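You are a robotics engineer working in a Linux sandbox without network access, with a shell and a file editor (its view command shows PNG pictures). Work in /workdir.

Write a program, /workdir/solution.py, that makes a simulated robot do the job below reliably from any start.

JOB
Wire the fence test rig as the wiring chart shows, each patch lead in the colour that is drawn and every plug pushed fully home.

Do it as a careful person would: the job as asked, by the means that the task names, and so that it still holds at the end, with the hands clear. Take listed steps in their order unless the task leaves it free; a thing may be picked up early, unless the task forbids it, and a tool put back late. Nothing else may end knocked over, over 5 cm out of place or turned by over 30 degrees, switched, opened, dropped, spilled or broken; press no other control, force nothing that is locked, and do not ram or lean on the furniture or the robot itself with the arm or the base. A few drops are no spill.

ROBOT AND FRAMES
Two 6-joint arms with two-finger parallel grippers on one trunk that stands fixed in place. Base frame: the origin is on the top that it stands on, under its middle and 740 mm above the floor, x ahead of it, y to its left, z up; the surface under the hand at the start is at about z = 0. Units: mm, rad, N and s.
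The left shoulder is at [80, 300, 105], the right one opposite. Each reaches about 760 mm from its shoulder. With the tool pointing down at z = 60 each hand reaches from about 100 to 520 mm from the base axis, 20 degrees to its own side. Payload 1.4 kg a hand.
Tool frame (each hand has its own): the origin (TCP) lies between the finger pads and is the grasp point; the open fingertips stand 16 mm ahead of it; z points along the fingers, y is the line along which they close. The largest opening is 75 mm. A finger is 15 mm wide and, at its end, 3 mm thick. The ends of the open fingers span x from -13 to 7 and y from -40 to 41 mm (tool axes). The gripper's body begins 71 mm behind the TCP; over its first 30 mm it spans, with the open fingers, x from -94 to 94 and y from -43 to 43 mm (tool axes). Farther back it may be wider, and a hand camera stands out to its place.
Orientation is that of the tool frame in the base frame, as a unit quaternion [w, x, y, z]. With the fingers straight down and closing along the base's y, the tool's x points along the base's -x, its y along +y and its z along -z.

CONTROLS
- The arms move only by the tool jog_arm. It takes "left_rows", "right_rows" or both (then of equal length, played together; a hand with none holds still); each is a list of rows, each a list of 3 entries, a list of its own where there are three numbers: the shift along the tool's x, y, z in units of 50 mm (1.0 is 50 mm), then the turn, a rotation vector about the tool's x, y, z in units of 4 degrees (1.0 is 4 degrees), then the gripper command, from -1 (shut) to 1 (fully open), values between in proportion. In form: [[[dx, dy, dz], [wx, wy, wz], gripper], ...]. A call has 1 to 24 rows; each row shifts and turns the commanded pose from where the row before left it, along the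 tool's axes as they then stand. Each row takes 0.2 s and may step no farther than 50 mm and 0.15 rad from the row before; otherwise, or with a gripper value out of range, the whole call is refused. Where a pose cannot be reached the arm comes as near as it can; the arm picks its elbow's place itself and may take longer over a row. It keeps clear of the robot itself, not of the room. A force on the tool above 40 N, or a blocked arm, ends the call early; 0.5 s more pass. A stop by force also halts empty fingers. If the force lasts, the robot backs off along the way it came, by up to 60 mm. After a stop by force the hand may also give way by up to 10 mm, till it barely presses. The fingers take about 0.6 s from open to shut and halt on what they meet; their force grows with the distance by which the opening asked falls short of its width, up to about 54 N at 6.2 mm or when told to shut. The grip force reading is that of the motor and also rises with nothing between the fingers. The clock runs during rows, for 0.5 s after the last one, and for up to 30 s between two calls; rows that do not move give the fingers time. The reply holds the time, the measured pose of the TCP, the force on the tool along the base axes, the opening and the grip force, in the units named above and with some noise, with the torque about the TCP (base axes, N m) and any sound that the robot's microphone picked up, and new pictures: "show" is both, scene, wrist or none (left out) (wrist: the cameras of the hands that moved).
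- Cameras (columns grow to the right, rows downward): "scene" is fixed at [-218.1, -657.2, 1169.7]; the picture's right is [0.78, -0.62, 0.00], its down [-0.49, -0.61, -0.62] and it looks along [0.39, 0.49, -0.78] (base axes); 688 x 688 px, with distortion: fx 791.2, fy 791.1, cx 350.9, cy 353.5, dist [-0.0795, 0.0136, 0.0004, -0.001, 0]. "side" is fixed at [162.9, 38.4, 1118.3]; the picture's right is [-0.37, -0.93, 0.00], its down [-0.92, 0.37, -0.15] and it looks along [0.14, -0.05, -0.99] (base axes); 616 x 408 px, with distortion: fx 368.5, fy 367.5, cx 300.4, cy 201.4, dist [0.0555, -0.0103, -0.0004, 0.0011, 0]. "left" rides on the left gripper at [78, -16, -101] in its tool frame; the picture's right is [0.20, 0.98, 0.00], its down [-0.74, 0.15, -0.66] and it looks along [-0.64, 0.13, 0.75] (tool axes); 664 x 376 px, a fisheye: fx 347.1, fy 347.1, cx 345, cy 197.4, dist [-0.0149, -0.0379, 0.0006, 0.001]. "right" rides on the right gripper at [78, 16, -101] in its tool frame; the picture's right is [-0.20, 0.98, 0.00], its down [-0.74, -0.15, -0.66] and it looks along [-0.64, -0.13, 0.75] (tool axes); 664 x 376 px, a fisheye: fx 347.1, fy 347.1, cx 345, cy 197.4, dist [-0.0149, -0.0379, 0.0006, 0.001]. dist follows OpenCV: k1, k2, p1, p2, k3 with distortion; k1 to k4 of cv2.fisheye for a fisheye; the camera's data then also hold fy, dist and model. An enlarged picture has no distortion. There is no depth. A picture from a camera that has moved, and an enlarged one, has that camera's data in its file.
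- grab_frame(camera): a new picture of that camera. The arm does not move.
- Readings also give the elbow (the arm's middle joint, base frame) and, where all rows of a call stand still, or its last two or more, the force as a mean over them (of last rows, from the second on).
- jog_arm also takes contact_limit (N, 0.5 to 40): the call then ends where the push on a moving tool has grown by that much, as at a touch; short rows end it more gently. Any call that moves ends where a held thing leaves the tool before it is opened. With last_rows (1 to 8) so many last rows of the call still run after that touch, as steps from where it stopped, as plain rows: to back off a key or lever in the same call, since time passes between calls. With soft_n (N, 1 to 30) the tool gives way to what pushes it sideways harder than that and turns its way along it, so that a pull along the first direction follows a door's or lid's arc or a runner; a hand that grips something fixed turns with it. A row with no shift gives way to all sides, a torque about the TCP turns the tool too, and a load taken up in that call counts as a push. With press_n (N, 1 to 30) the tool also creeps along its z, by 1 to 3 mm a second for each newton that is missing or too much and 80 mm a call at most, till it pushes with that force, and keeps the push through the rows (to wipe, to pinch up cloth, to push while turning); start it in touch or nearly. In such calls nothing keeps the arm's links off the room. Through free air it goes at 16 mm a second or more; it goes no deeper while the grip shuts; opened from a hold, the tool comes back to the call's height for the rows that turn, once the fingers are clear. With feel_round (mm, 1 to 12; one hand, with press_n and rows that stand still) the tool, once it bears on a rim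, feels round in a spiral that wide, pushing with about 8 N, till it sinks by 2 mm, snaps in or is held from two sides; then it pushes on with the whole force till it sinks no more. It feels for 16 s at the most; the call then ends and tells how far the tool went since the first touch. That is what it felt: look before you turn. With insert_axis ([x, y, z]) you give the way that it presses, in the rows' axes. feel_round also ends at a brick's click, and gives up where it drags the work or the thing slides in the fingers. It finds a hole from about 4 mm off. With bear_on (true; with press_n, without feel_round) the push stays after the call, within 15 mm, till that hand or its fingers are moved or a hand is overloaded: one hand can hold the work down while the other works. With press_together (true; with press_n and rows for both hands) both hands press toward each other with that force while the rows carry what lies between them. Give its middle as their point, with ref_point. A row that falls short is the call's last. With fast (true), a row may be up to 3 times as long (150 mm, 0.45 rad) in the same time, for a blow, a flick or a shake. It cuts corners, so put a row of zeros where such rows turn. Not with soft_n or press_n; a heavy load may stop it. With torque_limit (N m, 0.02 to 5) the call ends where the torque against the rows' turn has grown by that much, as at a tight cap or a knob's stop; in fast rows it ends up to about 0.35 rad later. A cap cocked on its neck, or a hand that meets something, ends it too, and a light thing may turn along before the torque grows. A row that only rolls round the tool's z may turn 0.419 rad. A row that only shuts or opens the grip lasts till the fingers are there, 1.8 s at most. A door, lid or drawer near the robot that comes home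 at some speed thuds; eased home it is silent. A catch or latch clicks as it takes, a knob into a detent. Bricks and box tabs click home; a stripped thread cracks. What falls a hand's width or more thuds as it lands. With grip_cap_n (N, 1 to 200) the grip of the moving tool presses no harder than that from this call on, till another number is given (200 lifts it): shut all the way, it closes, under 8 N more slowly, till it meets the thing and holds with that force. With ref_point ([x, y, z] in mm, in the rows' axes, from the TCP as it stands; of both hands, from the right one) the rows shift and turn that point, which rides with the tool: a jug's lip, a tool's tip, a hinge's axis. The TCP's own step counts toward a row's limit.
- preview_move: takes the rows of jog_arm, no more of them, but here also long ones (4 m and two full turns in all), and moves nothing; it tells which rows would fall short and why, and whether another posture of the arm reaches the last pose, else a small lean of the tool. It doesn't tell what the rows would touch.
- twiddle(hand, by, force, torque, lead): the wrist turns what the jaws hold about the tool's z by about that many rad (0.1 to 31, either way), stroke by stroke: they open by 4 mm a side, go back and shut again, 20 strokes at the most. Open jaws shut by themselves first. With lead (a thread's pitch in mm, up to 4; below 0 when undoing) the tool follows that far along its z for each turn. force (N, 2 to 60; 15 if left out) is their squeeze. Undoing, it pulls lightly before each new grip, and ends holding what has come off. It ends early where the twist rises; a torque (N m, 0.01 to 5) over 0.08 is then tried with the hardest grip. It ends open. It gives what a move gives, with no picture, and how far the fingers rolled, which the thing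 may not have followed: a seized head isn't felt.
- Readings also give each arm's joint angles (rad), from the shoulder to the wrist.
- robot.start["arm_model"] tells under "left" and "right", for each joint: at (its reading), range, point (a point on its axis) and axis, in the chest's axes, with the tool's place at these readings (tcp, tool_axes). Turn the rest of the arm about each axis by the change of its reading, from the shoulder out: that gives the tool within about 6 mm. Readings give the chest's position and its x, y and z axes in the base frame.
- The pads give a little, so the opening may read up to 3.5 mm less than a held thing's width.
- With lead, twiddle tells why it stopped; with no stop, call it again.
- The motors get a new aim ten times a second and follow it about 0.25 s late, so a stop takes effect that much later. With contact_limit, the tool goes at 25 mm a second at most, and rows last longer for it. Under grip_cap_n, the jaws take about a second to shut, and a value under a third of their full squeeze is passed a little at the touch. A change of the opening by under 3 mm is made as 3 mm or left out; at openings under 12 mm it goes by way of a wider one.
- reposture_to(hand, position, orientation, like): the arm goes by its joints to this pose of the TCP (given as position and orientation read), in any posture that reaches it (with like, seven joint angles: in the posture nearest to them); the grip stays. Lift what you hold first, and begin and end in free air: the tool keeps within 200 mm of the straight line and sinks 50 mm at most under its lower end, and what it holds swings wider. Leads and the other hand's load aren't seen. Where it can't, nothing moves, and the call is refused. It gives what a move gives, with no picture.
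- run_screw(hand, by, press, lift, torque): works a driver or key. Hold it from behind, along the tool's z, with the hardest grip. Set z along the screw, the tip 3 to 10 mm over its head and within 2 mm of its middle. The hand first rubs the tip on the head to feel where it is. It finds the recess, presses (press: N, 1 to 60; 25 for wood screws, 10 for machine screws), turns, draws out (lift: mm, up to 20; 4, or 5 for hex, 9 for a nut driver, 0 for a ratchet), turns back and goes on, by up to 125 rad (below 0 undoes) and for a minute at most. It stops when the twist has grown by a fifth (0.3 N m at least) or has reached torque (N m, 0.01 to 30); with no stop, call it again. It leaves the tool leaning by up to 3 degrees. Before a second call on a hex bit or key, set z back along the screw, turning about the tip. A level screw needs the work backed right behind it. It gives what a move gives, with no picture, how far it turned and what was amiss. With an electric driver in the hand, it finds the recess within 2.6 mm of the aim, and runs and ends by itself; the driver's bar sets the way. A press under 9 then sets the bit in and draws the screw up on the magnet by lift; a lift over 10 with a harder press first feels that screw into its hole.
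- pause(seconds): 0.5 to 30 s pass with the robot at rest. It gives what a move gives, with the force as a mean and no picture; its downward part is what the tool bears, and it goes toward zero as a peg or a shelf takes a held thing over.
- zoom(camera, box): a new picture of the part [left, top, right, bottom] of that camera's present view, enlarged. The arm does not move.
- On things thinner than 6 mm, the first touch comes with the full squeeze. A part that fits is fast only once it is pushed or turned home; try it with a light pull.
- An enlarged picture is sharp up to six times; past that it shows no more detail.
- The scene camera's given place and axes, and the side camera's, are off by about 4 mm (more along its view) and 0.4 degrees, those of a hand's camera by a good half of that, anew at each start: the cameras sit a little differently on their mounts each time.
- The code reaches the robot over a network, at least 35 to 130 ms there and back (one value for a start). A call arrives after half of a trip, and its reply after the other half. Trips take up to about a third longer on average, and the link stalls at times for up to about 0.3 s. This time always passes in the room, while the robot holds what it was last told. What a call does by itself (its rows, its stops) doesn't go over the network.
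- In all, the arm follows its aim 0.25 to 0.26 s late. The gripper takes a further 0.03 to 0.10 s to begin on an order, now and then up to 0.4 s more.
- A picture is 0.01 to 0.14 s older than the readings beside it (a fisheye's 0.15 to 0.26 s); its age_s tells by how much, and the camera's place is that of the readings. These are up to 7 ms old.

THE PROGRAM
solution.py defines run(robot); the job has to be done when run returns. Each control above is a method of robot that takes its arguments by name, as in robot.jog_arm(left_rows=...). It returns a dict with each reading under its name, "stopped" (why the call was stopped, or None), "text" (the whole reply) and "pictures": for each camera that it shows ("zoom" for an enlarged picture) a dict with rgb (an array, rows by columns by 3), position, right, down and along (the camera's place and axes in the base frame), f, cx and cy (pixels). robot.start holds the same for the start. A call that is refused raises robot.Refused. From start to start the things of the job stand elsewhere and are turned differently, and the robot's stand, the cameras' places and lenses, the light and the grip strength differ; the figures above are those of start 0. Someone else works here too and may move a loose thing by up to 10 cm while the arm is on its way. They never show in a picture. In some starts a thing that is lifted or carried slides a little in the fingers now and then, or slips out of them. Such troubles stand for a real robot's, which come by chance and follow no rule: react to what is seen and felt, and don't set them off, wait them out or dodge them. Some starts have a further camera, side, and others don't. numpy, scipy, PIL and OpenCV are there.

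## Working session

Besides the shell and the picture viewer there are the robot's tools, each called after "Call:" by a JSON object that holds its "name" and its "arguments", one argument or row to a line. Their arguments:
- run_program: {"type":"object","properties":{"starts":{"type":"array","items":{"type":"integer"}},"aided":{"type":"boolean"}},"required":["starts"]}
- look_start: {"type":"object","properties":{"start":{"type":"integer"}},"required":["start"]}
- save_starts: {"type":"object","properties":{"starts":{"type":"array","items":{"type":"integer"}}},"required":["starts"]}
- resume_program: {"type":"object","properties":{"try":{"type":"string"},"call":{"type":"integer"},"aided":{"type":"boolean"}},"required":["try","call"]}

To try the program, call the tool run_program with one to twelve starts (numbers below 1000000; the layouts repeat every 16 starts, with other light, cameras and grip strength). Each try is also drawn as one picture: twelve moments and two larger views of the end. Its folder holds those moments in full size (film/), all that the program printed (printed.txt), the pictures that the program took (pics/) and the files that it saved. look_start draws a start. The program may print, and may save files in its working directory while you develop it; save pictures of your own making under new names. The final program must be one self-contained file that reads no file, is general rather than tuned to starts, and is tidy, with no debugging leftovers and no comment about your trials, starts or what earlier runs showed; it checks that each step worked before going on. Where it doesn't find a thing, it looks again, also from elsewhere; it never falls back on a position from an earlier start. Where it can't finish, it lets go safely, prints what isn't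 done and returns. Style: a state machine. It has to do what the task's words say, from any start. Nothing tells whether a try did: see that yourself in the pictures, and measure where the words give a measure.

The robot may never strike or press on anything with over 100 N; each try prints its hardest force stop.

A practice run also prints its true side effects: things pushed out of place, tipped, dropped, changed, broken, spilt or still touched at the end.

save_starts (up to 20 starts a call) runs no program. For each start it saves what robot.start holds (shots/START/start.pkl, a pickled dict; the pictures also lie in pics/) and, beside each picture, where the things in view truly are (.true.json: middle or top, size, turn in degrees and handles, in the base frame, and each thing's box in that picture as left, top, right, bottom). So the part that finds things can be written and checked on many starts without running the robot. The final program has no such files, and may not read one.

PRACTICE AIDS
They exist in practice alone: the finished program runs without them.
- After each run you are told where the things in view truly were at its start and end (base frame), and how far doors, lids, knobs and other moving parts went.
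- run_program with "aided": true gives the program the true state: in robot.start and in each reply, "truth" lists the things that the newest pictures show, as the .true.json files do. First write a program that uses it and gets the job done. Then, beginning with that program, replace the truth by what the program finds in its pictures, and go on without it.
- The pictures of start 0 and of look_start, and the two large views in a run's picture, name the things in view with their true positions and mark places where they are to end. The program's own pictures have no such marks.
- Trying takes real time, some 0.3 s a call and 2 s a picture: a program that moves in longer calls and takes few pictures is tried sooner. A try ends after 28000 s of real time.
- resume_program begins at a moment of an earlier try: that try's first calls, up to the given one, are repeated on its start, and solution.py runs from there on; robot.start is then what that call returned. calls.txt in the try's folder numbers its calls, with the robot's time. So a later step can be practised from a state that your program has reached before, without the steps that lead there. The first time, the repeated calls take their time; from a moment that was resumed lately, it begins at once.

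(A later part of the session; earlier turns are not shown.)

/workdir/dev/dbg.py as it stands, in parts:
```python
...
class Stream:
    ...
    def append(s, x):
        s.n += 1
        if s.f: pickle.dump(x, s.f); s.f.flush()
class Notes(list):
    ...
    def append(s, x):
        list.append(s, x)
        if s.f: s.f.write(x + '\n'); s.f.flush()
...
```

View /workdir/v/c.jpg

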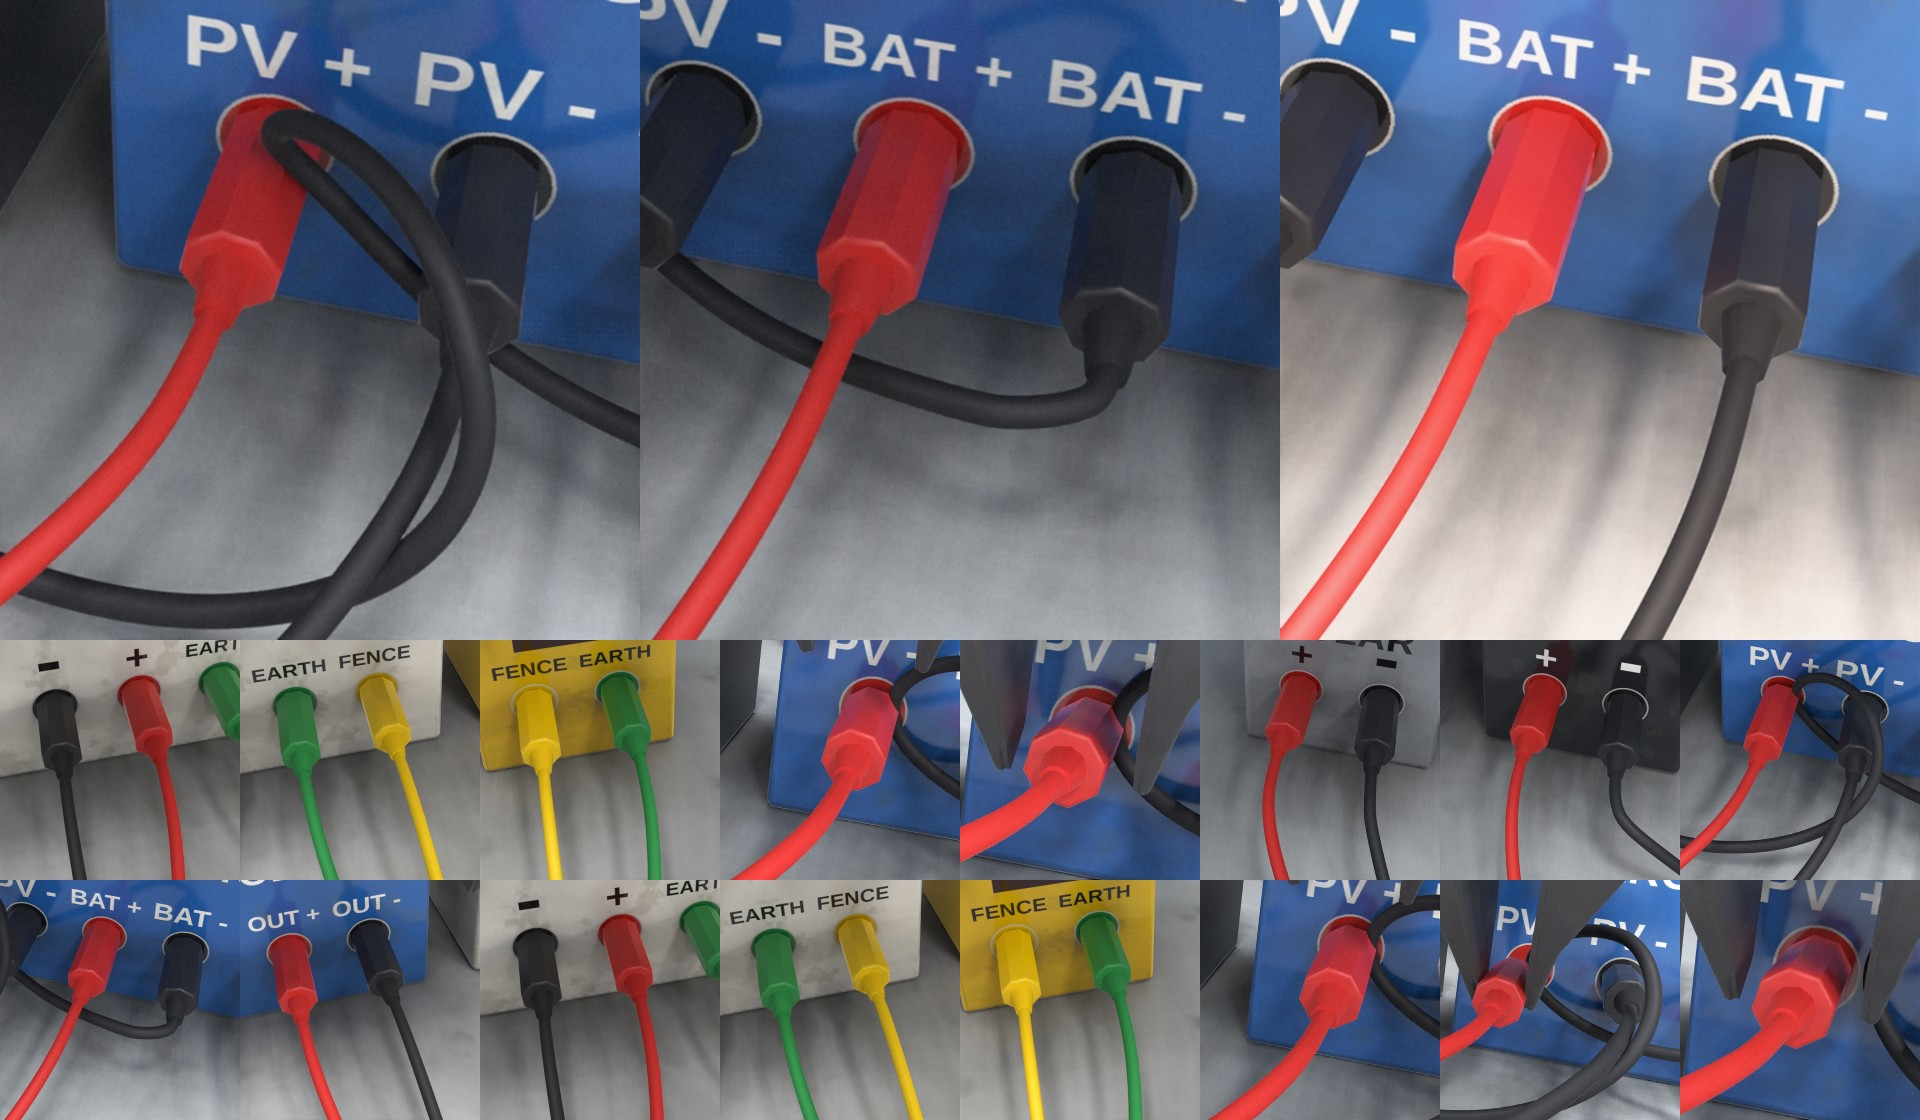

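```bash
cd /workdir; cmp solution.py runs/032_start72/solution.py && cmp solution.py runs/031_start81/solution.py && echo same; sed -n 1,40p solution.py; grep -n "^CHART" -B22 -A12 solution.py; echo; grep -n -i -E "start [0-9]|trial|earlier|debug|TODO|truth|aided|imwrite|open\(|np\.load|np\.save" solution.py; grep -n "print(" solution.py
```

```text
same
"""Wires the fence test rig with the two arms, guided by the hand cameras.

The arms first calibrate themselves on the rig's sockets. Then, move by move: map the bench, trace
the cables to pair the plugs, and either lay a lead out of the way or plug one of its ends in. For
that the plug is picked up and measured in the fingers, its pin finds the hole with a light touch,
and it is pushed until it snaps home. At the end every plug is looked at again. Units: mm, rad, N.
"""
import dataclasses
import enum
import itertools
import math

import cv2
import numpy as np
from scipy.spatial import ConvexHull, cKDTree
from scipy.spatial.transform import Rotation

HANDS = ('left', 'right')
UP = np.array([0., 0., 1.])


# ---------------------------------------------------------------- geometry

def unit(v):
    v = np.asarray(v, float)
    return v / (np.linalg.norm(v, axis=-1, keepdims=True) + 1e-12)


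def wrap(angle):
    return (angle + math.pi) % (2 * math.pi) - math.pi


def skew(a):
    return np.array([[0., -a[2], a[1]], [a[2], 0., -a[0]], [-a[1], a[0], 0.]])


def turn(vector):
    """Rotation matrix of a rotation vector."""
    angle = math.sqrt(vector[0] ** 2 + vector[1] ** 2 + vector[2] ** 2)
    if angle < 1e-12:
209-
210-    half, fingers = opening / 2, []
211-    for z in np.linspace(15., -71., 12):
212-        front, back, thick = [np.interp(-z, -FINGER[:, 0], FINGER[:, k]) for k in (1, 2, 3)]
213-        fingers.append(box_corners(np.linspace(front, back, 4), (-half - thick, half + thick), (z,)))
214-    wide = max(44., half + 22.)
215-    return np.vstack(fingers + [block((-94., 22.), (-wide, wide), (-101., -71.)),
216-                                block((-72., -8.), (-32., 32.), (-190., -101.)),
217-                                block((74., 101.), (-31., 31.), (-123., -96.))])
218-
219-
220-# ---------------------------------------------------------------- the rig
221-
222-SOCKET_HEIGHT, DISC_RADIUS = 35., 8.9
223-SOCKETS = {  # name: (distance along the row from its left end, colour of the disc)
224-    'SOLAR +': (0., 'red'), 'SOLAR -': (34., 'black'),
225-    'BATTERY +': (110., 'red'), 'BATTERY -': (144., 'black'),
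226-    'PV +': (222., 'red'), 'PV -': (256., 'black'), 'BAT +': (290., 'red'), 'BAT -': (324., 'black'),
227-    'OUT +': (358., 'red'), 'OUT -': (392., 'black'),
228-    'ENERGISER -': (471., 'black'), 'ENERGISER +': (505., 'red'),
229-    'ENERGISER EARTH': (539., 'green'), 'ENERGISER FENCE': (573., 'yellow'),
230-    'METER FENCE': (650., 'yellow'), 'METER EARTH': (684., 'green')}
231:CHART = [  # the wiring chart: left socket, right socket, colour of the lead
232-    ('SOLAR +', 'PV +', 'red'), ('SOLAR -', 'PV -', 'black'),
233-    ('BATTERY +', 'BAT +', 'red'), ('BATTERY -', 'BAT -', 'black'),
234-    ('OUT +', 'ENERGISER +', 'red'), ('OUT -', 'ENERGISER -', 'black'),
235-    ('ENERGISER EARTH', 'METER EARTH', 'green'), ('ENERGISER FENCE', 'METER FENCE', 'yellow')]
236-BOXES = np.array([  # rig frame (x into the fronts, y to the left, z up): low corner, high corner
237-    [[0, -59, 0], [75, 25, 74]], [[0, -171, 0], [75, -83, 98]], [[0, -419, 0], [75, -195, 84]],
238-    [[0, -601, 0], [75, -443, 110]], [[0, -709, 0], [75, -625, 94]],
239-    [[40, -72, 60], [75, 38, 215]],  # the solar panel
240-    [[95, -720, 0], [200, 40, 500]]], float)  # the chart's board
241-BENCH = np.array([[-510., -915.], [280., 250.]])  # the part of the bench's top that is safe to use, likewise
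242-
243-

382:    trials = np.linalg.solve(design[picks].transpose(0, 2, 1) @ design[picks] + damping,
384:    solution = trials[(np.abs(trials @ design.T - offsets) < tolerance).sum(1).argmax()]
929:    core, trials = box_corners((-11, -6, 0, 6, 11), (-4, 4), (-4, 4)), []
946:        trials.append((merits.max(), Plug(guess.colour, middles[merits.argmax()], axes)))
948:            for _, plug in sorted(trials, key=lambda trial: -trial[0])[:10]]
1547:        """The cost of what lies across a plug or where the fingers have to go, and of earlier failures."""
1919:                print('%s: %s' % (state.name.lower(), trouble))
1928:            print('The rig was not made out.')
2054:        print('%s %s plug' % (what, self.move.plug.colour))
2253:        print('The plug in %s has come out' % name)
2370:            print('Lost hold of a %s plug' % self.arm.held.colour)
2380:        print('Not fully wired: ' + '; '.join(undone) if undone else 'The rig is wired as the chart shows.')
```

```bash
cd /workdir; export OMP_NUM_THREADS=1; python - <<'E'
import glob,cv2,json,numpy as np
tiles=[]
for run in sorted(glob.glob('runs/03[12]_start*'),key=lambda r:int(r.split('start')[1])%16):
    im=cv2.imread(sorted(glob.glob(run+'/film/*.png'))[-1])
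    hsv=cv2.cvtColor(im,cv2.COLOR_BGR2HSV)
    m=((hsv[...,0]>100)&(hsv[...,0]<115)&(hsv[...,1]>140)&(hsv[...,2]>70)).astype(np.uint8)
    n,l,s,c=cv2.connectedComponentsWithStats(cv2.morphologyEx(m,cv2.MORPH_CLOSE,np.ones((5,5))))
    k=1+np.argsort(-s[1:,4])[:2]; x,y=c[k].mean(0)
    t=cv2.getRectSubPix(im,(440,440),(float(x),float(y)+15))
    t=cv2.resize(t,(490,490),interpolation=cv2.INTER_CUBIC); cv2.putText(t,run.split('_')[1],(4,480),0,0.7,(0,255,255),2); tiles.append(t)
cv2.imwrite('v/c.jpg',np.vstack([np.hstack(tiles[i:i+4]) for i in range(0,16,4)]),[cv2.IMWRITE_JPEG_QUALITY,90])
E
```

```text
(no output)
```

View /workdir/v/c.jpg

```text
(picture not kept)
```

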